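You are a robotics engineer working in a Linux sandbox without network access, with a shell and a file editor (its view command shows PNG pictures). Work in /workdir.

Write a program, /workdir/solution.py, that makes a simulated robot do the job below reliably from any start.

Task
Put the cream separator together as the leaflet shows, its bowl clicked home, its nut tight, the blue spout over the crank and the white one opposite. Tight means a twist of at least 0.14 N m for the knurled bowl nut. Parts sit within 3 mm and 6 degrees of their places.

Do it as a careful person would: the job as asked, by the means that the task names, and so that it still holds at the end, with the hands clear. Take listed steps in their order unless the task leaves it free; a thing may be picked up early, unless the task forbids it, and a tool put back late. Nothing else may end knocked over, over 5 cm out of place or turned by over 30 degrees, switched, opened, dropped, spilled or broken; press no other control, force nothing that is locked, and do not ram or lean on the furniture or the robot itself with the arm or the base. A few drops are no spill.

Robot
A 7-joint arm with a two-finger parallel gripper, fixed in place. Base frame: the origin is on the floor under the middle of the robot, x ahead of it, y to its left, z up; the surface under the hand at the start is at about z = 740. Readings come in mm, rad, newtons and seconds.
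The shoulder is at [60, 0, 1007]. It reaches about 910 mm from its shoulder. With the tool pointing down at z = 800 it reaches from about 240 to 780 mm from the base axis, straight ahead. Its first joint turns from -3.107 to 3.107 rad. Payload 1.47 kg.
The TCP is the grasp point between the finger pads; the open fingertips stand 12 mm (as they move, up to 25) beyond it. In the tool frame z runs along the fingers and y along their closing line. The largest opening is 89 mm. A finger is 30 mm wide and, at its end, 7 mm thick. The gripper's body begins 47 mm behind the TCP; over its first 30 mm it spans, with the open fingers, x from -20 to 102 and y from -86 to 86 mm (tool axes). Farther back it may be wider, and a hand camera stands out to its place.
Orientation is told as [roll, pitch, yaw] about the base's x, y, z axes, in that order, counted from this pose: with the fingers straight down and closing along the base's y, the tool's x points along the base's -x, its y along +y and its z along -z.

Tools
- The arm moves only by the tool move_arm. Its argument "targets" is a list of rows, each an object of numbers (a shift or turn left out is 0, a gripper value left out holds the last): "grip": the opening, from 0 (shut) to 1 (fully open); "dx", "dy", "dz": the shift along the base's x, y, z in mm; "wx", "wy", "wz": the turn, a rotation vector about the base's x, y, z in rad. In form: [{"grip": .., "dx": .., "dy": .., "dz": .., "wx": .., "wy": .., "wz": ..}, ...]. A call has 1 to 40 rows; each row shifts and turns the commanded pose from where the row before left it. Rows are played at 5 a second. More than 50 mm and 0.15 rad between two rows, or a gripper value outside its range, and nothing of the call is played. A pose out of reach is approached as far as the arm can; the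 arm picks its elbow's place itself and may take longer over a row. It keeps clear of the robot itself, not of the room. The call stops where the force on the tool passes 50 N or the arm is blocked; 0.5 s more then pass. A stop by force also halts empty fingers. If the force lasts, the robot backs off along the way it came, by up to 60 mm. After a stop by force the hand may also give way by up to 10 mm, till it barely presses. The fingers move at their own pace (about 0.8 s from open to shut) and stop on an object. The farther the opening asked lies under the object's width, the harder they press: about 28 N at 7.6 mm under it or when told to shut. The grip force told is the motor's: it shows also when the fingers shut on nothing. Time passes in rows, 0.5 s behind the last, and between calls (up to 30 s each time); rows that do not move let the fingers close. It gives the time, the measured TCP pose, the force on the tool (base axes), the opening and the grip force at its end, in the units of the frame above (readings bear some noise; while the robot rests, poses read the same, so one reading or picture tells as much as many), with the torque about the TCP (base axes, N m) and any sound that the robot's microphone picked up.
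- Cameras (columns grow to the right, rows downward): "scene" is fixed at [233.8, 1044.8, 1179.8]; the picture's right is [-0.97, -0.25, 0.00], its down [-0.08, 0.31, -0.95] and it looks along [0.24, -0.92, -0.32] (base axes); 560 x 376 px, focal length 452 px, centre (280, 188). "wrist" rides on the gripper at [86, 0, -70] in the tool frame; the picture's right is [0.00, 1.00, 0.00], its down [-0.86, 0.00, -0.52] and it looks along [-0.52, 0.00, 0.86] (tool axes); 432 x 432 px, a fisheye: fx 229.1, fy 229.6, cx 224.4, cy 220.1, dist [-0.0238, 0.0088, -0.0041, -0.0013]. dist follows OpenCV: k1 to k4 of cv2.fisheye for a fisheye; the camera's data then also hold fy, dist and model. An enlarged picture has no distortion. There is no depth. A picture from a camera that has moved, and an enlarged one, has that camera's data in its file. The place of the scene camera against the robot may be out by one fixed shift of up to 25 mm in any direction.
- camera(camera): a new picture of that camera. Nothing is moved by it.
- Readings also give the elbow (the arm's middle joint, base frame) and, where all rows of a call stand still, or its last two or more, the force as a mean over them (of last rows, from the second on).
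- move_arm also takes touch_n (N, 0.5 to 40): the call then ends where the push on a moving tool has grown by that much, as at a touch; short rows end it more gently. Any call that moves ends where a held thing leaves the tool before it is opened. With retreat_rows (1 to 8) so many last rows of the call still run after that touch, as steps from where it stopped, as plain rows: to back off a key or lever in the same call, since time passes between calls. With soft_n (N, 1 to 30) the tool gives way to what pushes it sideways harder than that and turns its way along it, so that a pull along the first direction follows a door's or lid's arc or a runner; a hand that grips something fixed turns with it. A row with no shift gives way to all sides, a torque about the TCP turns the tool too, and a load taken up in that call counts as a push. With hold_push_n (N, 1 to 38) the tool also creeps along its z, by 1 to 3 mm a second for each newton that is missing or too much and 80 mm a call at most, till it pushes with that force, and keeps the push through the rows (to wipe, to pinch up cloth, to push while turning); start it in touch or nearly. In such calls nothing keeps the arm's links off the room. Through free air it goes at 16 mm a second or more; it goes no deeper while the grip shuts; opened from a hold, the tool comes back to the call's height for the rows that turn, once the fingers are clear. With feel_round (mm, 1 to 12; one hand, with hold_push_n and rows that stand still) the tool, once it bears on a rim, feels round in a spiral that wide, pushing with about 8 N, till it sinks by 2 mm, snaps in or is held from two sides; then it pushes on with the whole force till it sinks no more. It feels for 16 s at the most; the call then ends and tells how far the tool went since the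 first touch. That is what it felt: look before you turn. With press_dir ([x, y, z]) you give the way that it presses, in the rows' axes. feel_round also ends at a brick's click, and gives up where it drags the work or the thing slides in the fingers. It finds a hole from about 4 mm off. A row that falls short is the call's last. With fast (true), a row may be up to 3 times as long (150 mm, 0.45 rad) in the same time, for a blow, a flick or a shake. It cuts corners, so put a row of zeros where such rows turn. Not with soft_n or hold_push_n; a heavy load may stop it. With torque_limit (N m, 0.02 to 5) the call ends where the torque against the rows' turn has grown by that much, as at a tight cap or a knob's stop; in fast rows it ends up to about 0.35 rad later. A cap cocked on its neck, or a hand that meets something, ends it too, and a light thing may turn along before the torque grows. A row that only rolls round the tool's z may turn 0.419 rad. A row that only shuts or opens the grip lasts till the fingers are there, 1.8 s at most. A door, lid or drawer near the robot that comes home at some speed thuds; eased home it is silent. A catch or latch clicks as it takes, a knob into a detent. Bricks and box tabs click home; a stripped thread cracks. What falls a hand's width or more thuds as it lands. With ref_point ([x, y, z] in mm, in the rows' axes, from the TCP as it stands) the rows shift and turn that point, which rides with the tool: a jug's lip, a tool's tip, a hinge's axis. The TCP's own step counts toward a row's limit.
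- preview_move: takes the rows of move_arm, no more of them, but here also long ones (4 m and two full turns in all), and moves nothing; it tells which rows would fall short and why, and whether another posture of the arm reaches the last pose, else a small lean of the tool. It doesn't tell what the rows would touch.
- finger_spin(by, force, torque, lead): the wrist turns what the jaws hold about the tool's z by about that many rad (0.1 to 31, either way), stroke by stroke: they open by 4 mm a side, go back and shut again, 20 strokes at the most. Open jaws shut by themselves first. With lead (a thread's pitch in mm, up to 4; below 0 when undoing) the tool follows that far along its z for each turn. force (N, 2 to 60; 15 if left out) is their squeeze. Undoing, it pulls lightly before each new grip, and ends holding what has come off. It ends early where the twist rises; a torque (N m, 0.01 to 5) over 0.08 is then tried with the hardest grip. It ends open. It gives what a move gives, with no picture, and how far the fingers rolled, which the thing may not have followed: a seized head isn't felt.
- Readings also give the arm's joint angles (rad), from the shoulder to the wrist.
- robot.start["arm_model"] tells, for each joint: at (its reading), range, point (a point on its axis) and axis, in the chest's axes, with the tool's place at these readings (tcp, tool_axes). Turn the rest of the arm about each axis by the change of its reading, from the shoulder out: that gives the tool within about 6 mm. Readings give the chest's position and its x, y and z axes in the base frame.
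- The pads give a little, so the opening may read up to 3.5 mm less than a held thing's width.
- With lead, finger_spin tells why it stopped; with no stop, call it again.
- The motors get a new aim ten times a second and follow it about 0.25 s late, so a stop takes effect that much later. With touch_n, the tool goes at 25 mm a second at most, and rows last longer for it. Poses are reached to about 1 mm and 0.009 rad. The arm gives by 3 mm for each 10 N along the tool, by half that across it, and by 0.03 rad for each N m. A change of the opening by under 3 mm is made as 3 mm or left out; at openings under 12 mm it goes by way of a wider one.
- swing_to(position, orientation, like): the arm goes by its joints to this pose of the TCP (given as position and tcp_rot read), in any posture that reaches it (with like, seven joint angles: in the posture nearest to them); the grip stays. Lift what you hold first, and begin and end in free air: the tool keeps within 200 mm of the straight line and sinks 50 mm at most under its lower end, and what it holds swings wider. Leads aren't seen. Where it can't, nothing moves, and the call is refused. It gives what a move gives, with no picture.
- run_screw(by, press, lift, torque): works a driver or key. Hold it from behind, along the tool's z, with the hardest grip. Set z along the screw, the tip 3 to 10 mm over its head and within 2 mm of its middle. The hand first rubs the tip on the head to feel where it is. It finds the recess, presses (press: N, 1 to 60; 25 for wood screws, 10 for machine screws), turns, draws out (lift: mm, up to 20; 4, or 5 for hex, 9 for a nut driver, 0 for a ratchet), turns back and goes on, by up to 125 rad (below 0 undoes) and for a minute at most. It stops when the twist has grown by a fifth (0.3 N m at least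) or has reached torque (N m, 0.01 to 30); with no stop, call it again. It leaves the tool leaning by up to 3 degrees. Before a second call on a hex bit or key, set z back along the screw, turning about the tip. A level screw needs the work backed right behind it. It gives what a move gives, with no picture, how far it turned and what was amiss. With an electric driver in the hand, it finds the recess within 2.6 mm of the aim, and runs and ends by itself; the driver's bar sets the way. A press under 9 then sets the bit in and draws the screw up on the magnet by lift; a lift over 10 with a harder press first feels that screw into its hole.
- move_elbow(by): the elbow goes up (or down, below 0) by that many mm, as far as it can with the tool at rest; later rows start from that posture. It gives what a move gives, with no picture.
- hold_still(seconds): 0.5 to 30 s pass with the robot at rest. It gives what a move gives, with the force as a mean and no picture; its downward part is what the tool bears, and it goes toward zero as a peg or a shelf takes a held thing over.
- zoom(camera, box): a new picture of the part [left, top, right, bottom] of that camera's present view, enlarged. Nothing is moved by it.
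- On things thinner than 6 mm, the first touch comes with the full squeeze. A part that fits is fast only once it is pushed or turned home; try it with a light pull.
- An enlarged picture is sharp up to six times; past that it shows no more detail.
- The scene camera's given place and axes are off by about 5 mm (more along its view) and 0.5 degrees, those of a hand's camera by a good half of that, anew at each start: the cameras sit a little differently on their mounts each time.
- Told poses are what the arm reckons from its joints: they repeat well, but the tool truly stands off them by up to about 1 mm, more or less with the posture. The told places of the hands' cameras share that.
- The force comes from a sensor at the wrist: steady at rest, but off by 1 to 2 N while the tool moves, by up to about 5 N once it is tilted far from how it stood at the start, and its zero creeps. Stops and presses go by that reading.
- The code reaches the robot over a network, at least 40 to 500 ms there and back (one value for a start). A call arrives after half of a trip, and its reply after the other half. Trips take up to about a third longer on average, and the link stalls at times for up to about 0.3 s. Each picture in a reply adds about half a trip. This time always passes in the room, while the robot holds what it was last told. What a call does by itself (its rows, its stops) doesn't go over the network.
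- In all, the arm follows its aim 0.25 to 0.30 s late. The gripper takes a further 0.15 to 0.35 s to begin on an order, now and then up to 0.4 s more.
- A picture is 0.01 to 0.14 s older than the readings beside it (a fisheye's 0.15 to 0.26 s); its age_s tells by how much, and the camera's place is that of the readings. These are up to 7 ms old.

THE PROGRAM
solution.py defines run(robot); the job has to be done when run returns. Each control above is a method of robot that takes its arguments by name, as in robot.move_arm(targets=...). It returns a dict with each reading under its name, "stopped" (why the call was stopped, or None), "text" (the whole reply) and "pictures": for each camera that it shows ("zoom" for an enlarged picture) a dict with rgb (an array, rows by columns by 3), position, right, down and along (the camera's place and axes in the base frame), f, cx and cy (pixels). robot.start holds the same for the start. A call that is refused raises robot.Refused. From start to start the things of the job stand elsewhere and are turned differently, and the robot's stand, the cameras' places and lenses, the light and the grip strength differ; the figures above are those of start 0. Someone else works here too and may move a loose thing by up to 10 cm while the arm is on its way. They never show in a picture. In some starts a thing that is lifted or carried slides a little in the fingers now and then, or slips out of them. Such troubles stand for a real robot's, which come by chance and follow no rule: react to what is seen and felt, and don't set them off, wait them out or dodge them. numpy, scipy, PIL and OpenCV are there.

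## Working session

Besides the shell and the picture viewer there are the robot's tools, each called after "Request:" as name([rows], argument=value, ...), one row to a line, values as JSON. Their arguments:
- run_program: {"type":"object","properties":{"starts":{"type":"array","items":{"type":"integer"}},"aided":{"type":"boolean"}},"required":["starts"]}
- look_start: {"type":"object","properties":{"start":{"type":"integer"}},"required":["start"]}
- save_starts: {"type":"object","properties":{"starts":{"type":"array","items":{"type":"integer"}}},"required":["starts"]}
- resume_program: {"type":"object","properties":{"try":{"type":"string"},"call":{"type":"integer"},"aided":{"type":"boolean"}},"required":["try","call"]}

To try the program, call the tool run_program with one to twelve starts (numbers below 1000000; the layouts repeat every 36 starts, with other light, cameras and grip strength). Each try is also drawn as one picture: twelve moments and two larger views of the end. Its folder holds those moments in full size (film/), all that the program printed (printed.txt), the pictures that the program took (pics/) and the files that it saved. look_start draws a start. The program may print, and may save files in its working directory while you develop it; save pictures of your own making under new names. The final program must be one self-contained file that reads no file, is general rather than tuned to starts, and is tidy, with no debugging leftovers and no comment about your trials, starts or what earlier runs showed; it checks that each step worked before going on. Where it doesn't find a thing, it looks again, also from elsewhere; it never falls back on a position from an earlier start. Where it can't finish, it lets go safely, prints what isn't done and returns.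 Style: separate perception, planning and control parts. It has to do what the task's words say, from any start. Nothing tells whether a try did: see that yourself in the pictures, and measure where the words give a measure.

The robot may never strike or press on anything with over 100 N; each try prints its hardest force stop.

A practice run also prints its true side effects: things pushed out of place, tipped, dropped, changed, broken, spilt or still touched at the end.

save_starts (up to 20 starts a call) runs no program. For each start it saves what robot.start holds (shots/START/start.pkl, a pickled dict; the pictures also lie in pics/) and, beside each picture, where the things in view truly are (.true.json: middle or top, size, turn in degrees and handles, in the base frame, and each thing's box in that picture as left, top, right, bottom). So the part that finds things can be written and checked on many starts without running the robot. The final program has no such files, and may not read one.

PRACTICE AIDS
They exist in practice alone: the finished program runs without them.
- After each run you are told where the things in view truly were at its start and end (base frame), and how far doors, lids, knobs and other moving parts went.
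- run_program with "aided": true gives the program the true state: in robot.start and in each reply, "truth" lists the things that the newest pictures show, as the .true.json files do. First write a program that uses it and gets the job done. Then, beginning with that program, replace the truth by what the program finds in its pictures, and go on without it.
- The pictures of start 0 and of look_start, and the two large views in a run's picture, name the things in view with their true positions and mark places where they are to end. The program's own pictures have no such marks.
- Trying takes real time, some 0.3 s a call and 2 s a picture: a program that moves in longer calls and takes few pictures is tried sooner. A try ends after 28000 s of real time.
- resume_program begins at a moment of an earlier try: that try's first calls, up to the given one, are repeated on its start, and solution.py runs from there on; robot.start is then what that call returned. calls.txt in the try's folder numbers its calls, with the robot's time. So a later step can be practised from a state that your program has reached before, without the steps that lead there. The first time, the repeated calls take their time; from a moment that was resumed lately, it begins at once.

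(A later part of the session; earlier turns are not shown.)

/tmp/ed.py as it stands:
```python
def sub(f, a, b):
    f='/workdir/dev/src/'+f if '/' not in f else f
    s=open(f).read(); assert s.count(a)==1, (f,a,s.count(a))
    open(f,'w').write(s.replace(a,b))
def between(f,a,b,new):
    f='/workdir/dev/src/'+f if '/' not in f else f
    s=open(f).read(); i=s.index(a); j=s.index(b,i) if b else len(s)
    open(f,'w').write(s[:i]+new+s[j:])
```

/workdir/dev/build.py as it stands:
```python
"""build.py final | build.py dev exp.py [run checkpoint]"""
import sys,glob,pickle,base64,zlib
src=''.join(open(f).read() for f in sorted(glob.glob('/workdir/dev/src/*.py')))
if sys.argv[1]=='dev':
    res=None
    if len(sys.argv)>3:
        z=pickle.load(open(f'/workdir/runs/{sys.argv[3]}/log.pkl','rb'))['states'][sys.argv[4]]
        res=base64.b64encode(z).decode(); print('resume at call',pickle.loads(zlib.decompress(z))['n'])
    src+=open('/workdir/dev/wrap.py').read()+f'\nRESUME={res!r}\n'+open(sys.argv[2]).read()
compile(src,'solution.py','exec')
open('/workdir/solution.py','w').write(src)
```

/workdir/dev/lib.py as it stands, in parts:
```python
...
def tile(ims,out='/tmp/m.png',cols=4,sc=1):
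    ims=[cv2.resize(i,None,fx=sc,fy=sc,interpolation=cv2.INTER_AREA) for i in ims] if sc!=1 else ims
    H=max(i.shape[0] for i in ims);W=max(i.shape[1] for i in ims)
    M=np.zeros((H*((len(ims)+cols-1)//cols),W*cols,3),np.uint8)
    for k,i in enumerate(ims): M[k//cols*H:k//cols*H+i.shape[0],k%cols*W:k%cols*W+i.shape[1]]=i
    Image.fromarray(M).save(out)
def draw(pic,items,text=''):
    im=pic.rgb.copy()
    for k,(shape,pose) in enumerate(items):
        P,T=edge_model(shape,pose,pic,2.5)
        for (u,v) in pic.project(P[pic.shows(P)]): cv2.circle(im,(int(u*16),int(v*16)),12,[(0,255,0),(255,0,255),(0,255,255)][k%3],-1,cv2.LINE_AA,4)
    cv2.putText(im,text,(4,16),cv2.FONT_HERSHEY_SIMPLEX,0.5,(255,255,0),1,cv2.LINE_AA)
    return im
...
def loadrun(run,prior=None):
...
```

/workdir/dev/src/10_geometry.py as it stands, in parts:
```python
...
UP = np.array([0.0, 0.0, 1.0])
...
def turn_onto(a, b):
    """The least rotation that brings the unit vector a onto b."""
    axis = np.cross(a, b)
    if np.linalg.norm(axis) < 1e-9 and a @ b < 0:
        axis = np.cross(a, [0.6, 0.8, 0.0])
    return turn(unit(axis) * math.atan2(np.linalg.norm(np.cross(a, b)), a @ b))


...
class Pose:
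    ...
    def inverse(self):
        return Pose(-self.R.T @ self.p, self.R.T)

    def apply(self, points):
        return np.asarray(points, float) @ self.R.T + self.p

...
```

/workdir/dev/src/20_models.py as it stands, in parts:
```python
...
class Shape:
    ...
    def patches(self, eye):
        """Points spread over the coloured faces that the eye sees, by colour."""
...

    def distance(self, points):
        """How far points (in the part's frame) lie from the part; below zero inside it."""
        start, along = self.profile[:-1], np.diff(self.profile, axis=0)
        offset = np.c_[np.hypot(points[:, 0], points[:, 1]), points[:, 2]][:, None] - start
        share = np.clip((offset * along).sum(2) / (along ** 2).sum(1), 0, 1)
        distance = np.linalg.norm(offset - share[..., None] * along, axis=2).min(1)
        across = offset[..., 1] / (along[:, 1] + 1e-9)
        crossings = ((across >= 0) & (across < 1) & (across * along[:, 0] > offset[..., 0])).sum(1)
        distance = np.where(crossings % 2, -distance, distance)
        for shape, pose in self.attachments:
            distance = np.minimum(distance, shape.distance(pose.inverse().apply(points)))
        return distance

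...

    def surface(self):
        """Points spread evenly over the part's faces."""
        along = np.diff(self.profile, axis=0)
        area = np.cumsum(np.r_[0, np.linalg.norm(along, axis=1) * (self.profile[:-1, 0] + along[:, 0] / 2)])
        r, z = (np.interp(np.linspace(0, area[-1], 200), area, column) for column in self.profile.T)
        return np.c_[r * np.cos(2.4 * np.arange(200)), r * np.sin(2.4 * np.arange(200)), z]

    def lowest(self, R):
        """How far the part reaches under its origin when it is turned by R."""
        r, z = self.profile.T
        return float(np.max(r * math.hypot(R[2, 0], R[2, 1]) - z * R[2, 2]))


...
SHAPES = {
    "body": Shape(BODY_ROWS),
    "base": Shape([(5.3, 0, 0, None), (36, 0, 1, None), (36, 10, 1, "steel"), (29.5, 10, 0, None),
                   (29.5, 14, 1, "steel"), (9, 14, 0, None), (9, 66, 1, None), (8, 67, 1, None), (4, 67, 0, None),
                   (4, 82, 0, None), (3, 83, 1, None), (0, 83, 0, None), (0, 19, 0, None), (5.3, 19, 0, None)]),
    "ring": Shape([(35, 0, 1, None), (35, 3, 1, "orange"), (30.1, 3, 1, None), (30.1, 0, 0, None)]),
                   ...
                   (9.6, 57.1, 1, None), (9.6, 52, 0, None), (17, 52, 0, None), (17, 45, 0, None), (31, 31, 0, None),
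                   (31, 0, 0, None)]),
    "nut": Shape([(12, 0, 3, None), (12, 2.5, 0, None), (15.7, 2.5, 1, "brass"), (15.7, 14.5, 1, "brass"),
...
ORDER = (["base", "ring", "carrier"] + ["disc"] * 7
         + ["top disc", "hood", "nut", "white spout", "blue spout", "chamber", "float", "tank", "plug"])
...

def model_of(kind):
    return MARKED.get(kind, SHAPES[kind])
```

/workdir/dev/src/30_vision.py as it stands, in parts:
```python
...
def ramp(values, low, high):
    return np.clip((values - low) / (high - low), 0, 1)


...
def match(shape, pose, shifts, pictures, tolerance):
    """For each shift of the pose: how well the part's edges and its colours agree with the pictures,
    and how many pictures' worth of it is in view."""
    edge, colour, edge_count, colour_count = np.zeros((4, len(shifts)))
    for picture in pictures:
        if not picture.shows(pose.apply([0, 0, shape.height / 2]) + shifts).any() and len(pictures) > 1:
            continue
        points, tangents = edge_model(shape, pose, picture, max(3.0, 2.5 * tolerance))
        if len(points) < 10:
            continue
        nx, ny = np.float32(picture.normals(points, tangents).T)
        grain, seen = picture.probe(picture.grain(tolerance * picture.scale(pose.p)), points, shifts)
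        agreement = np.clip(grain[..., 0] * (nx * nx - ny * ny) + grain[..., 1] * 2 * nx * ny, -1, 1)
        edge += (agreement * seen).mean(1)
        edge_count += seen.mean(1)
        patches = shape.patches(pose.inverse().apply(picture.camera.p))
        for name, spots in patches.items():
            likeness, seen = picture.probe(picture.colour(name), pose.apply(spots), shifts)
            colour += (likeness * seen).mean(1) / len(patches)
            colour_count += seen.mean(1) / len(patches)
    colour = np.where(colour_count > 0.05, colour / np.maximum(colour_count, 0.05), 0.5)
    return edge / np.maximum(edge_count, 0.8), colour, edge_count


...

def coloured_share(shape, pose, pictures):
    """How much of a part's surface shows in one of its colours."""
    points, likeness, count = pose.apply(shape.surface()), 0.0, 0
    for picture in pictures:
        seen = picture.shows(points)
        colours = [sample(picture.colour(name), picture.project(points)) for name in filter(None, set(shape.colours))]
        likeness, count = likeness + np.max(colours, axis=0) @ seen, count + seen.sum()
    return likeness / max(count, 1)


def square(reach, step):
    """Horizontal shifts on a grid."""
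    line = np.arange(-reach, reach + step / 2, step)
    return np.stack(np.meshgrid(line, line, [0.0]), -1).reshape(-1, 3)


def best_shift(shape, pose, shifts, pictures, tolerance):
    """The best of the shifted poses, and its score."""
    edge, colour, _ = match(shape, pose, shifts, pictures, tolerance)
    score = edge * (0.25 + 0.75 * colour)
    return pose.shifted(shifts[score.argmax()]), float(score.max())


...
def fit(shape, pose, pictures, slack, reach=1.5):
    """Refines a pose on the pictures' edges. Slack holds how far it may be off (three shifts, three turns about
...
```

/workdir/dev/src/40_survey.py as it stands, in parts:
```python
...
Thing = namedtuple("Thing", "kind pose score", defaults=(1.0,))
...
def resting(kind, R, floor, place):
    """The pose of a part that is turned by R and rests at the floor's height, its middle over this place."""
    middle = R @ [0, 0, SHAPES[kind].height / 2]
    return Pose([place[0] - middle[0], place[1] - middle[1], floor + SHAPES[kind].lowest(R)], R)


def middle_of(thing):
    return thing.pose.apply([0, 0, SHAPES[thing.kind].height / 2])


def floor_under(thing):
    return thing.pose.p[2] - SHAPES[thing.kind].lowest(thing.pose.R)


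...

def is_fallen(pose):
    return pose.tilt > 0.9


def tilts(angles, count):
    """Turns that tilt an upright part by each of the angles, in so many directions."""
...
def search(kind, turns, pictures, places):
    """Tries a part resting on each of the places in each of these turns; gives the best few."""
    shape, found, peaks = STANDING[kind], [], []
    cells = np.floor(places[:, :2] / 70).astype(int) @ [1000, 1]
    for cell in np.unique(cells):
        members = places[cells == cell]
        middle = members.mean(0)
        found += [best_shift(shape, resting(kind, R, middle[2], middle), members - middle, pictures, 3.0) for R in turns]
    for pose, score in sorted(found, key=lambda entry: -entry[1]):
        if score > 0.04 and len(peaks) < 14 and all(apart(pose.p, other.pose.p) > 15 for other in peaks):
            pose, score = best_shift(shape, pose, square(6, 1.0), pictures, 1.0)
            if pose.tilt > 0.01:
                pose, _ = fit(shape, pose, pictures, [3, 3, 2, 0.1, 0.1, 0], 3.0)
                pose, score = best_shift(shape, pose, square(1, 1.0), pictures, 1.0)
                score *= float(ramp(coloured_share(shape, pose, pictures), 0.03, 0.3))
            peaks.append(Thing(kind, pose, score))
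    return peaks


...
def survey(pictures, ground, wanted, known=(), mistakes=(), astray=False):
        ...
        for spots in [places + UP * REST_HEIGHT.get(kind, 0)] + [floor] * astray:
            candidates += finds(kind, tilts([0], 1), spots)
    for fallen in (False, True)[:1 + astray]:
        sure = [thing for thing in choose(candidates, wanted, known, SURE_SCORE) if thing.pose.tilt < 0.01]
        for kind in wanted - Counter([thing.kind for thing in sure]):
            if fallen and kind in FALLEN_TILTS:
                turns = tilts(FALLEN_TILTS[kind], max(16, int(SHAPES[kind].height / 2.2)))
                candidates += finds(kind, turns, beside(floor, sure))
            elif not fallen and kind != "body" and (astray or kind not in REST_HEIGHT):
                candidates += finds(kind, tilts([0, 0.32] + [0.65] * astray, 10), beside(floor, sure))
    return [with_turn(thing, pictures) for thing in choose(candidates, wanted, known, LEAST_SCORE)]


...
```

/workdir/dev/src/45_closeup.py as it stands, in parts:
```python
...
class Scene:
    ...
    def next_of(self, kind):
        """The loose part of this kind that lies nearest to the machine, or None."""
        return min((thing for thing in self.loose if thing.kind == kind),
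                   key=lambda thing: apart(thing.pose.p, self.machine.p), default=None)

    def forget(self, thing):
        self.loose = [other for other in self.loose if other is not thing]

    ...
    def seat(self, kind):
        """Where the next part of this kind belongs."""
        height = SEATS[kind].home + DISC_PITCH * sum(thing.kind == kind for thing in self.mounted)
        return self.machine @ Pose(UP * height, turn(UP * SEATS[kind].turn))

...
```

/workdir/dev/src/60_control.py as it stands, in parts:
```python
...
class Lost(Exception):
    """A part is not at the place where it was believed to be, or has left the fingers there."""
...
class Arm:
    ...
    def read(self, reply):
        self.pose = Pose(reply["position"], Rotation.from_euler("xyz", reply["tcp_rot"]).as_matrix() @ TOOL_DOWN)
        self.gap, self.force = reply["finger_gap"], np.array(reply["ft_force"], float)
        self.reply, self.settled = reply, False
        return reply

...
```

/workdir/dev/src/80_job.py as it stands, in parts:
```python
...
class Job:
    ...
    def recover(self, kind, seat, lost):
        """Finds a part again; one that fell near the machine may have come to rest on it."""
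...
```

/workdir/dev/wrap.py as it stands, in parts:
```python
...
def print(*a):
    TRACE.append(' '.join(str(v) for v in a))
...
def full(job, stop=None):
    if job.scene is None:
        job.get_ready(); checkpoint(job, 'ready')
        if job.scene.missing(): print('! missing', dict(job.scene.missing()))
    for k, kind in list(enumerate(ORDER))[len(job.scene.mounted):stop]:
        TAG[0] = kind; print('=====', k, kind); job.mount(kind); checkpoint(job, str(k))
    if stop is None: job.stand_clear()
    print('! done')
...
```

View /tmp/m.png

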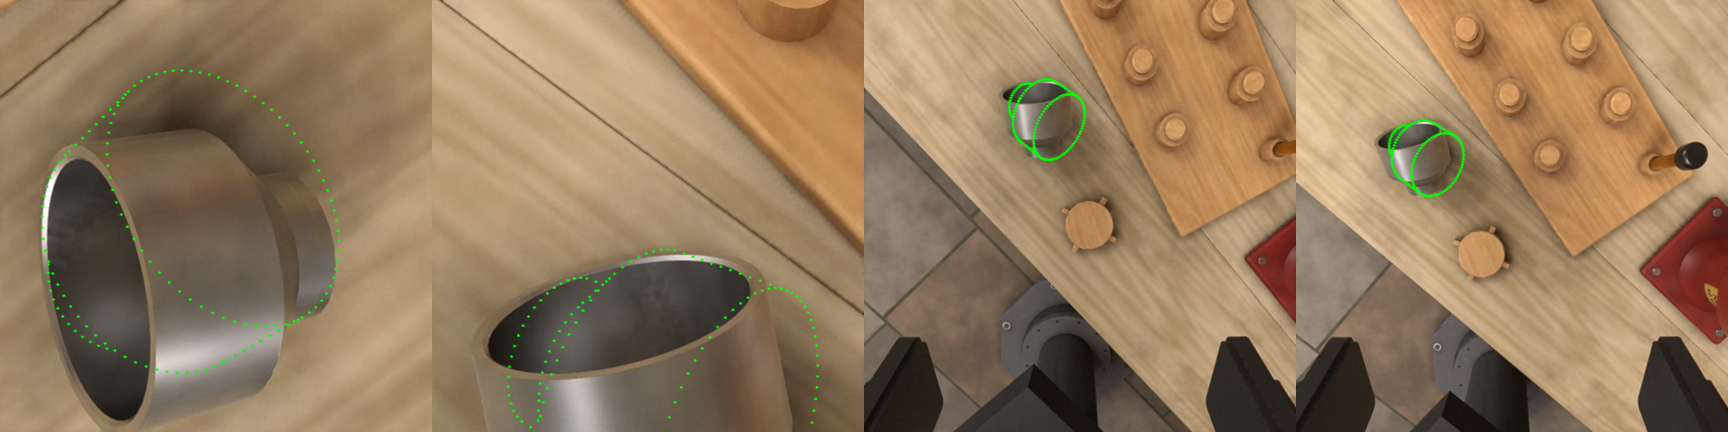

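```bash
cd /workdir; cat > /tmp/t.py <<'EOF'
exec(open('/workdir/dev/lib.py').read())
rig,pics=loadrun('062_start45')
P=[pics[108],pics[134],pics[106],pics[109]]
res=[]
for til in (1.57,1.9,2.09):
  for a in np.arange(-2.9,-1.6,0.12):
    R=turn_onto(UP,np.array([math.sin(til)*math.cos(a),math.sin(til)*math.sin(a),math.cos(til)]))
    pose,s=best_shift(SHAPES['hood'],resting('hood',R,740,[394,433]),square(14,2),P,2.0)
    pose,sh=fit(SHAPES['hood'],pose,P,[3,3,3,.1,.1,0],3); res.append((sh,s,til,a,pose))
res.sort(key=lambda e:-e[0])
for r in res[:5]: print(r[:4],r[4].p,r[4].tilt)
t=Thing('hood',res[0][4]); print(floor_under(t),middle_of(t))
tile([draw(p,[(SHAPES['hood'],t.pose)]) for p in P],'/tmp/m.png',4)
for p in P: print(match(SHAPES['hood'],t.pose,np.zeros((1,3)),[p],1.0), coloured_share(SHAPES['hood'],t.pose,[p]))
EOF
python3 /tmp/t.py
```

```text
(0.6641306758901323, 0.23404938863327662, 2.09, np.float64(-2.2999999999999994)) [408.72 452.89 785.02] 2.075974130109574
(0.6298643510972203, 0.24439616494473, 2.09, np.float64(-2.1799999999999993)) [408.06 452.88 784.01] 2.0640206723195957
(0.5680681783353774, 0.16572176783647846, 2.09, np.float64(-2.059999999999999)) [407.65 452.78 783.3 ] 2.079357068122429
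(0.4375491701911008, 0.10456308374715574, 2.09, np.float64(-1.939999999999999)) [404.66 455.16 783.68] 2.088579484301346
(0.430511018532373, 0.19730573684016695, 2.09, np.float64(-2.4199999999999995)) [409.55 453.16 785.07] 2.0870026136777935
739.9738894747824 [393.11 433.38 771.2 ]
(array([0.8]), array([0.]), array([0.95])) 0.4630749573060616
(array([0.56]), array([0.5]), array([0.52])) 0.47936375935872394
(array([0.37]), array([0.]), array([1.])) 0.4709461212158203
(array([0.41]), array([0.09]), array([1.])) 0.4881432342529297
```

View /tmp/m.png

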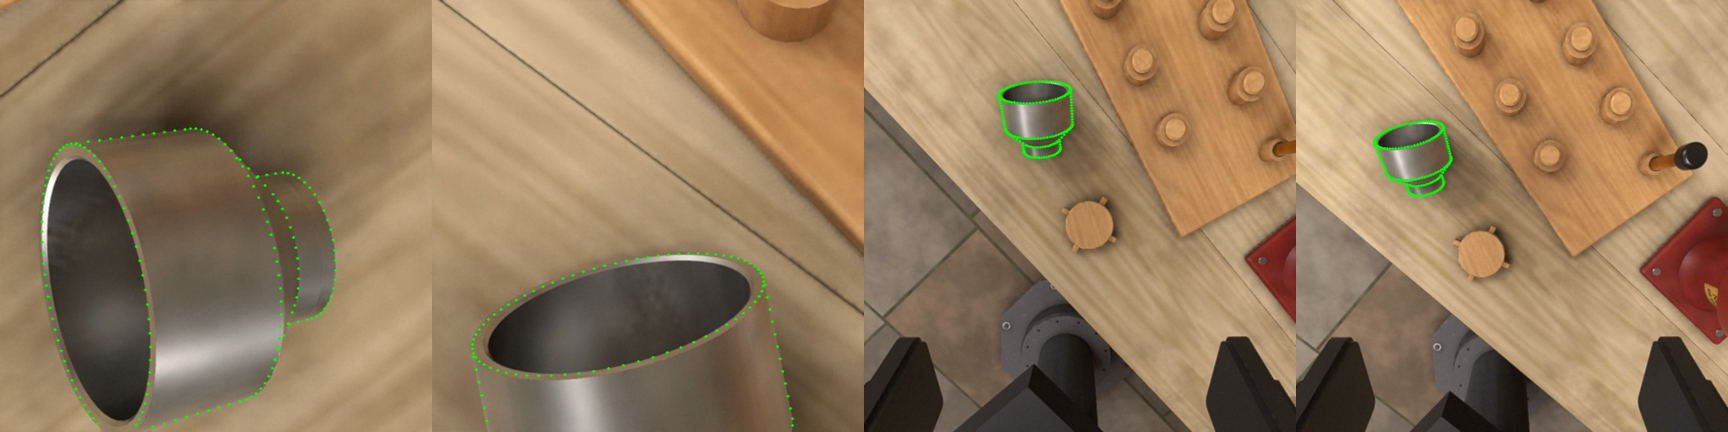

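```bash
cd /workdir; cat > /tmp/e.py <<'EOF'
exec(open('/workdir/dev/ed.py').read())
between('20_models.py','    def surface(self):','    def lowest(self, R):','')
sub('20_models.py','''    def distance(self, points):
        """How far points (in the part's frame) lie from the part; below zero inside it."""''','''    def surface(self):
        """Points spread evenly over all faces, by colour; a face that names none counts to the first."""
        along, angles = np.diff(self.profile, axis=0), 2.4 * np.arange(48)
        areas = np.cumsum(np.r_[0, np.linalg.norm(along, axis=1) * (self.profile[:-1, 0] + along[:, 0] / 2)])
        shares = areas[-1] * (np.arange(48) + 0.5) / 48
        r, z = (np.interp(shares, areas, column) for column in self.profile.T)
        first = next(filter(None, self.colours))
        colours = np.array([self.colours[face] or first for face in np.searchsorted(areas, shares) - 1])
        return {colour: np.c_[r * np.cos(angles), r * np.sin(angles), z][colours == colour] for colour in set(colours)}

    def distance(self, points):
        """How far points (in the part's frame) lie from the part; below zero inside it."""''')
between('30_vision.py','def coloured_share(','def square(reach, step):','')
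sub('30_vision.py','''        patches = shape.patches(pose.inverse().apply(picture.camera.p))
''','''        patches = shape.surface() if is_fallen(pose) else shape.patches(pose.inverse().apply(picture.camera.p))
''')
sub('40_survey.py','''                score *= float(ramp(coloured_share(shape, pose, pictures), 0.03, 0.3))
''','')
sub('40_survey.py','''def is_fallen(pose):
    return pose.tilt > 0.9


''','')
sub('20_models.py','''def model_of(kind):''','''def is_fallen(pose):
    return pose.tilt > 0.9


def model_of(kind):''')
sub('20_models.py','''                   (31, 0, 0, None)]),''','''                   (31, 0, 3, None)]),''')
EOF
python3 /tmp/e.py; cat dev/ed.py; grep -n "def surface" -A3 dev/src/20_models.py | head; grep -n "def lowest" -B3 dev/src/20_models.py; grep -n "def square" -B4 dev/src/30_vision.py;  python3 dev/t_astray2.py 060_start19@058_start19:1 062_start45 062_start49 050_start3 050_start2 2>&1 | cut -c1-200 | grep -v "base\|spout\|tank"
```

```text
def sub(f, a, b):
    f='/workdir/dev/src/'+f if '/' not in f else f
    s=open(f).read(); assert s.count(a)==1, (f,a,s.count(a))
    open(f,'w').write(s.replace(a,b))
def between(f,a,b,new):
    f='/workdir/dev/src/'+f if '/' not in f else f
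    s=open(f).read(); i=s.index(a); j=s.index(b,i) if b else len(s)
    open(f,'w').write(s[:i]+new+s[j:])
81:    def surface(self):
82-        """Points spread evenly over all faces, by colour; a face that names none counts to the first."""
83-        along, angles = np.diff(self.profile, axis=0), 2.4 * np.arange(48)
84-        areas = np.cumsum(np.r_[0, np.linalg.norm(along, axis=1) * (self.profile[:-1, 0] + along[:, 0] / 2)])
107-        points = [np.c_[r * np.cos(a), r * np.sin(a), np.full(16, z)] for r, z in self.profile[:-1] if r > 0]
108-        return np.vstack(points + [pose.apply(shape.skin()) for shape, pose in self.attachments])
109-
110:    def lowest(self, R):
209-            step, count = step + (inside - outside) @ share, count + share.sum()
210-    return step / max(count, 0.8)
211-
212-
213:def square(reach, step):
060_start19 2 pics 5s WAS carrier [ 446 -252   23] t103 0.38 NOW [334 -80  28] t111 0.13; [ 343 -188   27] t112 0.11; [345 270  16] t38 0.10
060_start19 2 pics 4s WAS carrier [ 426 -375   24] t107 0.32 NOW [ 332 -138   22] t105 0.10; [336  33  27] t111 0.10; [ 571 -108   25] t107 0.09
060_start19 2 pics 4s WAS carrier [ 457 -224   25] t107 0.33 NOW [ 333 -190   26] t104 0.09; [ 503 -508   26] t110 0.08; [ 626 -387   26] t117 0.07
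060_start19 2 pics 4s WAS carrier [ 523 -265   25] t105 0.29 NOW [ 334 -420   26] t109 0.10; [327  46  25] t108 0.10; [338 -77  27] t111 0.08
062_start45 2 pics 0s WAS disc [489 338  25] t0 0.44 NOW [489 338  25] t0 0.44; [376 313  25] t0 0.05; [522 193   0] t0 0.05
062_start45 2 pics 8s WAS hood [425 406  39] t96 0.25 NOW [409 452  41] t119 0.26; [444 418  49] t124 0.08; [482 338   0] t0 0.05
062_start45 2 pics 8s WAS hood [342 472  35] t92 0.17 NOW [408 452  43] t119 0.26; [414 420   0] t0 0.08; [416 560  33] t91 0.07
062_start45 14 pics 55s WAS hood [404 442  57] t177 0.17 NOW [408 452  44] t119 0.28; [ 830 -287   36] t94 0.14; [ 793 -170    0] t0 0.11
062_start45 25 pics 115s WAS hood [404 442  58] t178 0.16 NOW [408 452  44] t119 0.27; [842 542  22] t44 0.18; [ 928 -235   45] t119 0.10
062_start49 2 pics 0s WAS disc [479 175  25] t0 0.43 NOW [479 175  25] t0 0.43; [ 313 -217    0] t0 0.11; [ 339 -192    0] t0 0.09
062_start49 2 pics 1s WAS hood [315 342   0] t0 0.39 NOW [315 342   0] t0 0.39; [540 265  12] t0 0.06; [435 381   0] t0 0.06
062_start49 2 pics 9s WAS plug [498  42   1] t83 0.37 NOW [538 322  13] t19 0.28; [494  32   2] t84 0.28; [447 303  14] t21 0.21
062_start49 2 pics 8s WAS plug [497  43   0] t82 0.27 NOW [496  41   2] t84 0.33; [537 322  13] t18 0.25; [464 310  14] t21 0.21
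062_start49 12 pics 53s WAS plug [685 591   5] t86 0.17 NOW [496  39   0] t84 0.25; [696 608   3] t39 0.18; [691 595  12] t0 0.12
062_start49 23 pics 107s WAS plug [583  16   7] t91 0.14 NOW [497  40   0] t83 0.26; [ 374 -587    4] t85 0.11; [566 510   2] t85 0.11
050_start3 2 pics 5s WAS carrier [356 155   0] t0 0.26 NOW [648 237  12] t0 0.21; [388 242  25] t113 0.14; [356 155   0] t0 0.10
050_start3 2 pics 3s WAS carrier [368 396  25] t107 0.41 NOW [424 184  25] t105 0.09; [388 300  26] t108 0.08; [385 163  20] t104 0.08
050_start3 2 pics 3s WAS carrier [308  72  23] t103 0.28 NOW [555 347  26] t113 0.09; [556 251  26] t112 0.09; [566 307  25] t113 0.09
050_start3 2 pics 3s WAS carrier [345  64  24] t105 0.26 NOW [ 383 -187   26] t113 0.11; [385 282  23] t110 0.10; [421 133  22] t105 0.09
050_start2 2 pics 0s WAS disc [602 361  25] t0 0.39 NOW [602 361  25] t0 0.39; [333 277  25] t0 0.11; [516 674   0] t0 0.09
050_start2 2 pics 5s WAS disc [605 365  24] t25 0.19 NOW [602 362  28] t40 0.25; [514 667  16] t162 0.14; [333 276  25] t0 0.09
050_start2 14 pics 29s WAS disc [603 365  27] t27 0.19 NOW [601 362  27] t39 0.25; [ 838 -252   25] t0 0.14; [350 665  25] t0 0.13
050_start2 25 pics 55s WAS disc [602 364  27] t34 0.25 NOW [602 363  27] t38 0.27; [861 453  16] t159 0.17; [ 838 -252   25] t0 0.12
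050_start2 2 pics 6s WAS top disc [764 187  12] t26 0.36 NOW [760 185  25] t178 0.52; [801 -20  26] t118 0.12; [391  93  23] t117 0.12
050_start2 2 pics 5s WAS top disc [761 186  24] t179 0.41 NOW [760 185  24] t179 0.50; [513 290  23] t114 0.11; [901 255  24] t112 0.10
050_start2 2 pics 5s WAS top disc [805 220  23] t117 0.33 NOW [805 220  22] t117 0.31; [512 293  24] t112 0.10; [819 359  24] t117 0.09
050_start2 2 pics 0s WAS top disc [467 512   0] t0 0.55 NOW [467 512   0] t0 0.55; [579 219  12] t0 0.08; [429 262   0] t0 0.06
```

```bash
cd /workdir; cat > /tmp/e.py <<'EOF'
exec(open('/workdir/dev/ed.py').read())
sub('40_survey.py','''            elif not fallen and kind != "body" and (astray''','''            elif not fallen and kind not in ("body", "plug") and (astray''')
EOF
python3 /tmp/e.py; cat > dev/res.py <<'EOF'
def experiment(job):
    job.arm.aim = job.arm.pose
    n = len(job.scene.mounted); kind = ORDER[n]
    job.scene.forget(job.scene.next_of(kind))
    job.recover(kind, job.scene.seat(kind), Lost(job.arm.pose.p))
    full(job, n + 1)
EOF
python3 dev/build.py dev dev/res.py 062_start46 2; grep -n "^172\|^401\|^676" runs/062_start4[569]/calls.txt | cut -c1-150
```

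```text
resume at call 158
runs/062_start45/calls.txt:172:172 304.5 s move_arm
runs/062_start45/calls.txt:401:401 647.4 s move_arm
runs/062_start46/calls.txt:172:172 295.5 s move_arm
runs/062_start46/calls.txt:401:401 719.6 s move_arm
runs/062_start49/calls.txt:172:172 285.2 s zoom
runs/062_start49/calls.txt:401:401 592.7 s zoom
runs/062_start49/calls.txt:676:676 1198.0 s move_arm
```

Request:
resume_program(try="062_start46", call=172)

```text
start 46: the program ran to its end; ended at 485 s after 121 calls; force stops 0; side effects: none; picture: runs/063_start46/film.png
truly, at the start (base frame, mm): bowl ring middle [474.0, 202.0, 753.0], turned -108.0 degrees; disc carrier middle [531.0, -7.0, 762.0], turned -93.0 degrees; separator disc middle [607.0, 428.0, 771.0], turned -90.0 degrees; separator disc middle [607.0, 358.0, 771.0], turned -90.0 degrees; separator disc middle [608.0, 288.0, 771.0], turned -90.0 degrees; separator disc middle [608.0, 218.0, 771.0], turned -90.0 degrees; separator disc middle [691.0, 428.0, 771.0], turned -90.0 degrees; separator disc middle [691.0, 358.0, 771.0], turned -90.0 degrees; separator disc middle [692.0, 288.0, 771.0], turned -90.0 degrees; top disc middle [692.0, 218.0, 777.0], turned -90.0 degrees; bowl hood middle [473.0, 427.0, 768.0], turned 162.0 degrees; skim milk spout middle [605.0, -268.0, 764.0], turned 5.0 degrees; cream spout middle [536.0, -463.0, 756.0], turned -178.0 degrees; float chamber middle [776.0, -110.0, 763.0], turned -75.0 degrees; milk float middle [820.0, 128.0, 750.0], turned -3.0 degrees; milk tank middle [760.0, -526.0, 784.0], turned 100.0 degrees
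truly, at the end (base frame, mm): bowl ring middle [630.0, -51.0, 874.0], turned 178.0 degrees; disc carrier middle [630.0, -50.0, 899.0], turned -126.0 degrees; separator disc middle [607.0, 428.0, 771.0], turned -90.0 degrees; separator disc middle [607.0, 358.0, 771.0], turned -90.0 degrees; separator disc middle [608.0, 288.0, 771.0], turned -90.0 degrees; separator disc middle [630.0, -50.0, 886.0], turned 36.0 degrees; separator disc middle [691.0, 428.0, 771.0], turned -90.0 degrees; separator disc middle [691.0, 358.0, 771.0], turned -90.0 degrees; separator disc middle [692.0, 288.0, 771.0], turned -90.0 degrees; top disc middle [692.0, 218.0, 777.0], turned -90.0 degrees; bowl hood middle [473.0, 427.0, 768.0], turned 162.0 degrees; skim milk spout middle [605.0, -268.0, 764.0], turned 5.0 degrees; cream spout middle [536.0, -463.0, 756.0], turned -178.0 degrees; float chamber middle [776.0, -110.0, 763.0], turned -75.0 degrees; milk float middle [820.0, 128.0, 750.0], turned -3.0 degrees; milk tank middle [760.0, -526.0, 784.0], turned 100.0 degrees
! LOST disc [607.8 217.7 939.3] [] call 158
! LOST disc [460.32 -24.11 766.18] ['set_on', 'lower_onto', 'target_on'] call 192
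! LOST disc [475.4 -11.9 781.1] ['set_on', 'pick_up', 'shift', 'move', 'check_hold'] call 210
! LOST disc [475.98 -11.01 740.  ] ['set_on', 'pick_up', 'reach_round', 'see'] call 224
! LOST disc [421.9 -92.9 783.3] ['set_on', 'pick_up', 'shift', 'move', 'check_hold'] call 242
! done
```

```bash
cd /workdir; cut -c1-200 runs/063_start46/trace.txt | grep -v "swing\|picture\|hold_" | awk '!/move_/ || /TOUCH|left|.g.: (0|4|5|62)|touch_n|d.: .-?[0-9.]+, -?[0-9.]+, -[46].0/' | head -70
```

```text
! LOST disc [607.8 217.7 939.3] [] call 158
SURVEY {'disc': 1} -> disc [529 215   0] t0 0.44
===== 3 disc
GRASP disc FlatGrasp heading 0.18 (out 0.43) tip 0.75 side 0
SEE disc [528.77 215.57 752.62] tilt 179.5 yaw -0.0 moved [-0.23  0.57 12.62] share 0.93
GRASP disc FallenGrasp heading 0.26 (out 0.43) tip 1.08 side 1
SEE disc [529.14 215.96 752.11] tilt 177.0 yaw -0.0 moved [ 0.37  0.39 -0.5 ] share 0.95
 #175 move_ {'touch_n': 4, 'd': [0.0, 0.0, -49.0]} t330 [518.8, 213.6, 767.5] F [1.3, 0.9, -1.6] T [0.06, -0.13, -0.05] gap 66.3 0.0 
SEE disc [528.77 215.72 752.69] tilt 179.5 yaw 0.0 moved [-0.37 -0.25  0.57] share 0.86
 #177 move_ {'d': [0.0, 0.0, 0.0], 'g': 0.0} t333 [518.6, 213.6, 767.6] F [1.3, 0.9, -1.5] T [0.06, -0.13, -0.05] gap 54.9 27.6 mean force: [1.28, 0.9, -1.45]
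 #178 move_ {'touch_n': 15, 'd': [0.0, 0.0, 25.0]} t334 [518.4, 213.8, 792.5] F [1.2, 0.8, -1.7] T [0.07, -0.15, -0.05] gap 54.9 28.0 
HELD disc d [ 0.08 -0.82  0.4 ] w [-0.01 -0.65 -0.01] share 0.93 world [528.9  216.09 812.94] tilt 178.9 yaw 0.1
 #181 move_ {'touch_n': 12, 'd': [0.0, 0.0, 120.0]} t342 [518.9, 213.4, 948.2] F [1.3, 1.0, -1.8] T [0.06, -0.15, -0.07] gap 54.9 27.7 
 #187 move_ {'touch_n': 3, 'd': [0.0, 0.0, -32.0]} t354 [473.6, -12.8, 773.8] F [-0.1, -0.9, 1.8] T [0.23, -0.12, -0.11] gap 54.9 27.6 stopped in row 11: TOUCH
 #188 move_ {'d': [0.0, 0.0, -4.0]} t355 [475.5, -11.6, 773.2] F [-0.2, -0.2, 7.8] T [0.17, -0.01, -0.13] gap 54.9 27.9 
 #189 move_ {'d': [8.2, 7.4, -4.0]} t357 [483.1, -4.8, 766.7] F [0.0, -0.7, 4.4] T [0.2, -0.07, -0.13] gap 54.3 27.3 
 #191 move_ {'d': [0.0, 0.0, 0.0], 'g': 62.4} t360 [482.7, -4.8, 768.6] F [-0.1, -1.0, 1.6] T [0.23, -0.12, -0.11] gap 62.4 0.0 mean force: [-0.07, -1.1, 1.5]
! LOST disc [460.32 -24.11 766.18] ['set_on', 'lower_onto', 'target_on'] call 192
SURVEY {'disc': 1} -> disc [476 -12   0] t0 0.37
GRASP disc FlatGrasp heading -0.03 (out -0.03) tip 0.55 side 0
SEE disc [475.56 -11.06 740.  ] tilt 0.0 yaw 0.0 moved [-0.44  0.94  0.  ] share 0.92
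 #204 move_ {'touch_n': 4, 'd': [0.0, 0.0, -24.0]} t380 [475.8, -11.4, 766.5] F [0.1, 1.1, -0.6] T [-0.12, -0.04, -0.09] gap 60.3 0.0 
SEE disc [475.52 -11.25 740.  ] tilt 0.0 yaw 0.0 moved [-0.03 -0.19  0.  ] share 0.87
 #206 move_ {'touch_n': 2, 'd': [0.0, 0.0, -6.0]} t381 [475.3, -11.4, 765.5] F [0.0, 1.1, -0.3] T [-0.1, -0.04, -0.09] gap 60.3 0.0 stopped in row 2: TOUCH
 #207 move_ {'d': [0.0, 0.0, -6.0]} t383 [476.4, -11.7, 765.8] F [-2.8, 0.9, 12.8] T [-0.11, 0.04, -0.1] gap 59.3 3.7 
 #208 move_ {'d': [0.0, 0.0, 0.0], 'g': 49.0} t385 [476.0, -11.5, 766.7] F [-5.2, 0.6, 14.9] T [-0.15, 0.12, -0.09] gap 54.1 17.8 mean force: [-4.6, 1.17, 14.65]
 #210 move_ {'touch_n': 15, 'd': [0.0, 0.0, 25.0]} t387 [475.4, -11.9, 781.1] F [0.1, 1.1, -1.2] T [-0.13, -0.07, -0.1] gap 49.7 0.2 stopped in row 4: the held thing left the tool; the commanded pose 
! LOST disc [475.4 -11.9 781.1] ['set_on', 'pick_up', 'shift', 'move', 'check_hold'] call 210
SURVEY {'disc': 1} -> disc [476 -11   0] t0 0.37
GRASP disc FlatGrasp heading -0.78 (out -0.03) tip 0.55 side 0
SEE disc [475.98 -11.01 740.  ] tilt 0.0 yaw 0.0 moved [-0.02 -0.01  0.  ] share 0.87
 #222 move_ {'touch_n': 4, 'd': [0.0, 0.0, -24.0]} t406 [475.9, -10.9, 767.3] F [-0.4, 1.6, 0.0] T [-0.16, -0.05, -0.09] gap 60.1 0.1 
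SEE disc [475.68 -10.86 740.  ] tilt 0.0 yaw 0.0 moved [-0.3   0.15  0.  ] share 0.00
! LOST disc [475.98 -11.01 740.  ] ['set_on', 'pick_up', 'reach_round', 'see'] call 224
SURVEY {'disc': 1} -> disc [422 -93   0] t0 0.39
GRASP disc FlatGrasp heading -0.25 (out -0.25) tip 0.55 side 0
SEE disc [422.27 -92.69 740.  ] tilt 0.0 yaw 0.0 moved [0.27 0.31 0.  ] share 0.88
 #236 move_ {'touch_n': 4, 'd': [0.0, 0.0, -24.0]} t426 [422.1, -92.8, 766.9] F [0.0, 1.5, -0.6] T [-0.16, -0.05, -0.11] gap 60.1 0.0 
SEE disc [422.13 -92.49 740.  ] tilt 0.0 yaw 0.0 moved [-0.14  0.2   0.  ] share 0.90
 #238 move_ {'touch_n': 2, 'd': [0.0, 0.0, -6.0]} t427 [421.8, -92.7, 765.8] F [0.0, 1.4, -0.1] T [-0.15, -0.04, -0.11] gap 60.1 0.0 stopped in row 3: TOUCH
 #239 move_ {'d': [0.0, 0.0, -6.0]} t430 [422.9, -93.3, 765.8] F [-2.4, 2.2, 12.8] T [-0.07, 0.03, -0.23] gap 57.7 3.3 
 #240 move_ {'d': [0.0, 0.0, 0.0], 'g': 49.0} t433 [422.8, -92.9, 766.8] F [-3.2, 1.6, 14.9] T [-0.1, 0.02, -0.04] gap 53.6 14.3 mean force: [-3.58, 2.68, 15.08]
 #242 move_ {'touch_n': 15, 'd': [0.0, 0.0, 25.0]} t435 [421.9, -92.9, 783.3] F [0.0, 1.6, -0.5] T [-0.18, -0.05, -0.13] gap 48.9 0.1 stopped in row 4: the held thing left the tool; the commanded pose
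! LOST disc [421.9 -92.9 783.3] ['set_on', 'pick_up', 'shift', 'move', 'check_hold'] call 242
SURVEY {'disc': 1} -> disc [419 -98   0] t0 0.41
GRASP disc FlatGrasp heading -1.02 (out -0.27) tip 0.55 side 0
SEE disc [419.25 -97.46 740.  ] tilt 0.0 yaw 0.0 moved [0.25 0.54 0.  ] share 0.86
 #254 move_ {'touch_n': 4, 'd': [0.0, 0.0, -24.0]} t455 [418.6, -96.9, 766.2] F [-0.4, 1.7, 0.5] T [-0.14, -0.03, -0.06] gap 59.5 0.1 
SEE disc [419.13 -97.36 740.  ] tilt 0.0 yaw 0.0 moved [-0.12  0.1   0.  ] share 0.85
 #256 move_ {'touch_n': 2, 'd': [0.0, 0.0, -6.0]} t457 [418.5, -96.6, 765.8] F [-0.7, 2.0, 1.2] T [-0.13, -0.03, -0.06] gap 60.1 0.2 stopped in row 3: TOUCH
 #257 move_ {'d': [0.0, 0.0, -6.0]} t459 [420.3, -96.8, 765.8] F [-5.0, 4.6, 18.2] T [-0.11, 0.25, -0.09] gap 59.3 7.4 
 #258 move_ {'d': [0.0, 0.0, 0.0], 'g': 49.0} t461 [420.5, -96.6, 766.8] F [-5.5, 3.5, 19.6] T [-0.1, 0.17, -0.03] gap 53.3 17.4 mean force: [-5.17, 3.44, 19.07]
 #260 move_ {'touch_n': 15, 'd': [0.0, 0.0, 25.0]} t464 [418.9, -97.4, 790.8] F [-0.5, 1.5, 0.2] T [-0.15, -0.04, -0.06] gap 53.3 17.2 
HELD disc d [ 0.67 -1.41 -0.05] w [ 0.61 -0.25 -1.03] share 0.91 world [418.8  -97.37 798.84] tilt 0.2 yaw 1.2
HELD disc d [0.01 0.04 0.  ] w [0.   0.09 0.  ] share 0.95 world [629.89 -49.78 961.06] tilt 0.2 yaw 54.0
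 #267 move_ {'touch_n': 3, 'd': [0.0, 0.0, -42.5]} t473 [629.8, -50.0, 945.2] F [0.1, 1.4, -0.6] T [-0.14, -0.03, -0.1] gap 53.3 17.3 
HELD disc d [ 0.02 -0.   -0.05] w [-0.01 -0.09 -0.01] share 0.94 world [630.55 -50.09 919.42] tilt 0.2 yaw 54.0
HELD disc d [-0.   -0.    0.01] w [-0.   -0.01 -0.  ] share 0.94 world [629.12 -49.81 919.68] tilt 0.3 yaw 54.5
HELD disc d [-0.01  0.    0.  ] w [-0. -0. -0.] share 0.94 world [630.76 -50.02 918.57] tilt 0.2 yaw 54.5
 #274 move_ {'touch_n': 3, 'd': [0.0, 0.0, -26.5]} t479 [628.7, -50.2, 917.7] F [0.1, 1.3, -0.7] T [-0.13, -0.03, -0.1] gap 53.3 16.8 
 #275 move_ {'touch_n': 3, 'd': [0.0, 0.0, -12.0]} t481 [628.9, -50.3, 906.6] F [-0.1, 1.5, 0.5] T [-0.16, -0.03, -0.11] gap 53.3 16.6 
 #276 move_ {'d': [0.0, 0.0, 0.0], 'g': 58.2} t483 [628.8, -50.0, 906.5] F [-0.1, 1.4, -0.6] T [-0.14, -0.06, -0.1] gap 58.0 0.1 mean force: [0.1, 1.41, -0.32]
ON disc [ 0.08 -0.34  0.24] tilt 0.4 yaw 0.0 share 0.80
== checkpoint 3 call 279
! done
```

```bash
cd /workdir; wc -l dev/src/*.py; cat dev/build.py; cat dev/res.py; cat dev/stress.py; cat dev/full.py
```

```text
   100 dev/src/10_geometry.py
   242 dev/src/20_models.py
   307 dev/src/30_vision.py
   212 dev/src/40_survey.py
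   212 dev/src/45_closeup.py
   365 dev/src/50_planning.py
   117 dev/src/60_control.py
   254 dev/src/70_handling.py
   229 dev/src/80_job.py
  2038 total
"""build.py final | build.py dev exp.py [run checkpoint]"""
import sys,glob,pickle,base64,zlib
src=''.join(open(f).read() for f in sorted(glob.glob('/workdir/dev/src/*.py')))
if sys.argv[1]=='dev':
    res=None
    if len(sys.argv)>3:
        z=pickle.load(open(f'/workdir/runs/{sys.argv[3]}/log.pkl','rb'))['states'][sys.argv[4]]
        res=base64.b64encode(z).decode(); print('resume at call',pickle.loads(zlib.decompress(z))['n'])
    src+=open('/workdir/dev/wrap.py').read()+f'\nRESUME={res!r}\n'+open(sys.argv[2]).read()
compile(src,'solution.py','exec')
open('/workdir/solution.py','w').write(src)
def experiment(job):
    job.arm.aim = job.arm.pose
    n = len(job.scene.mounted); kind = ORDER[n]
    job.scene.forget(job.scene.next_of(kind))
    job.recover(kind, job.scene.seat(kind), Lost(job.arm.pose.p))
    full(job, n + 1)
def experiment(job):
    rng = np.random.default_rng(int(abs(job.arm.robot.start['pictures']['wrist']['cx']) * 1000) + 1)
    done = set()
    def plan(kind):
        if kind in done: return None
        done.add(kind)
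        return rng.uniform(15, 600) if rng.random() < 0.35 else None
    FAULT['plan'] = plan
    full(job)
def experiment(job): full(job)
```

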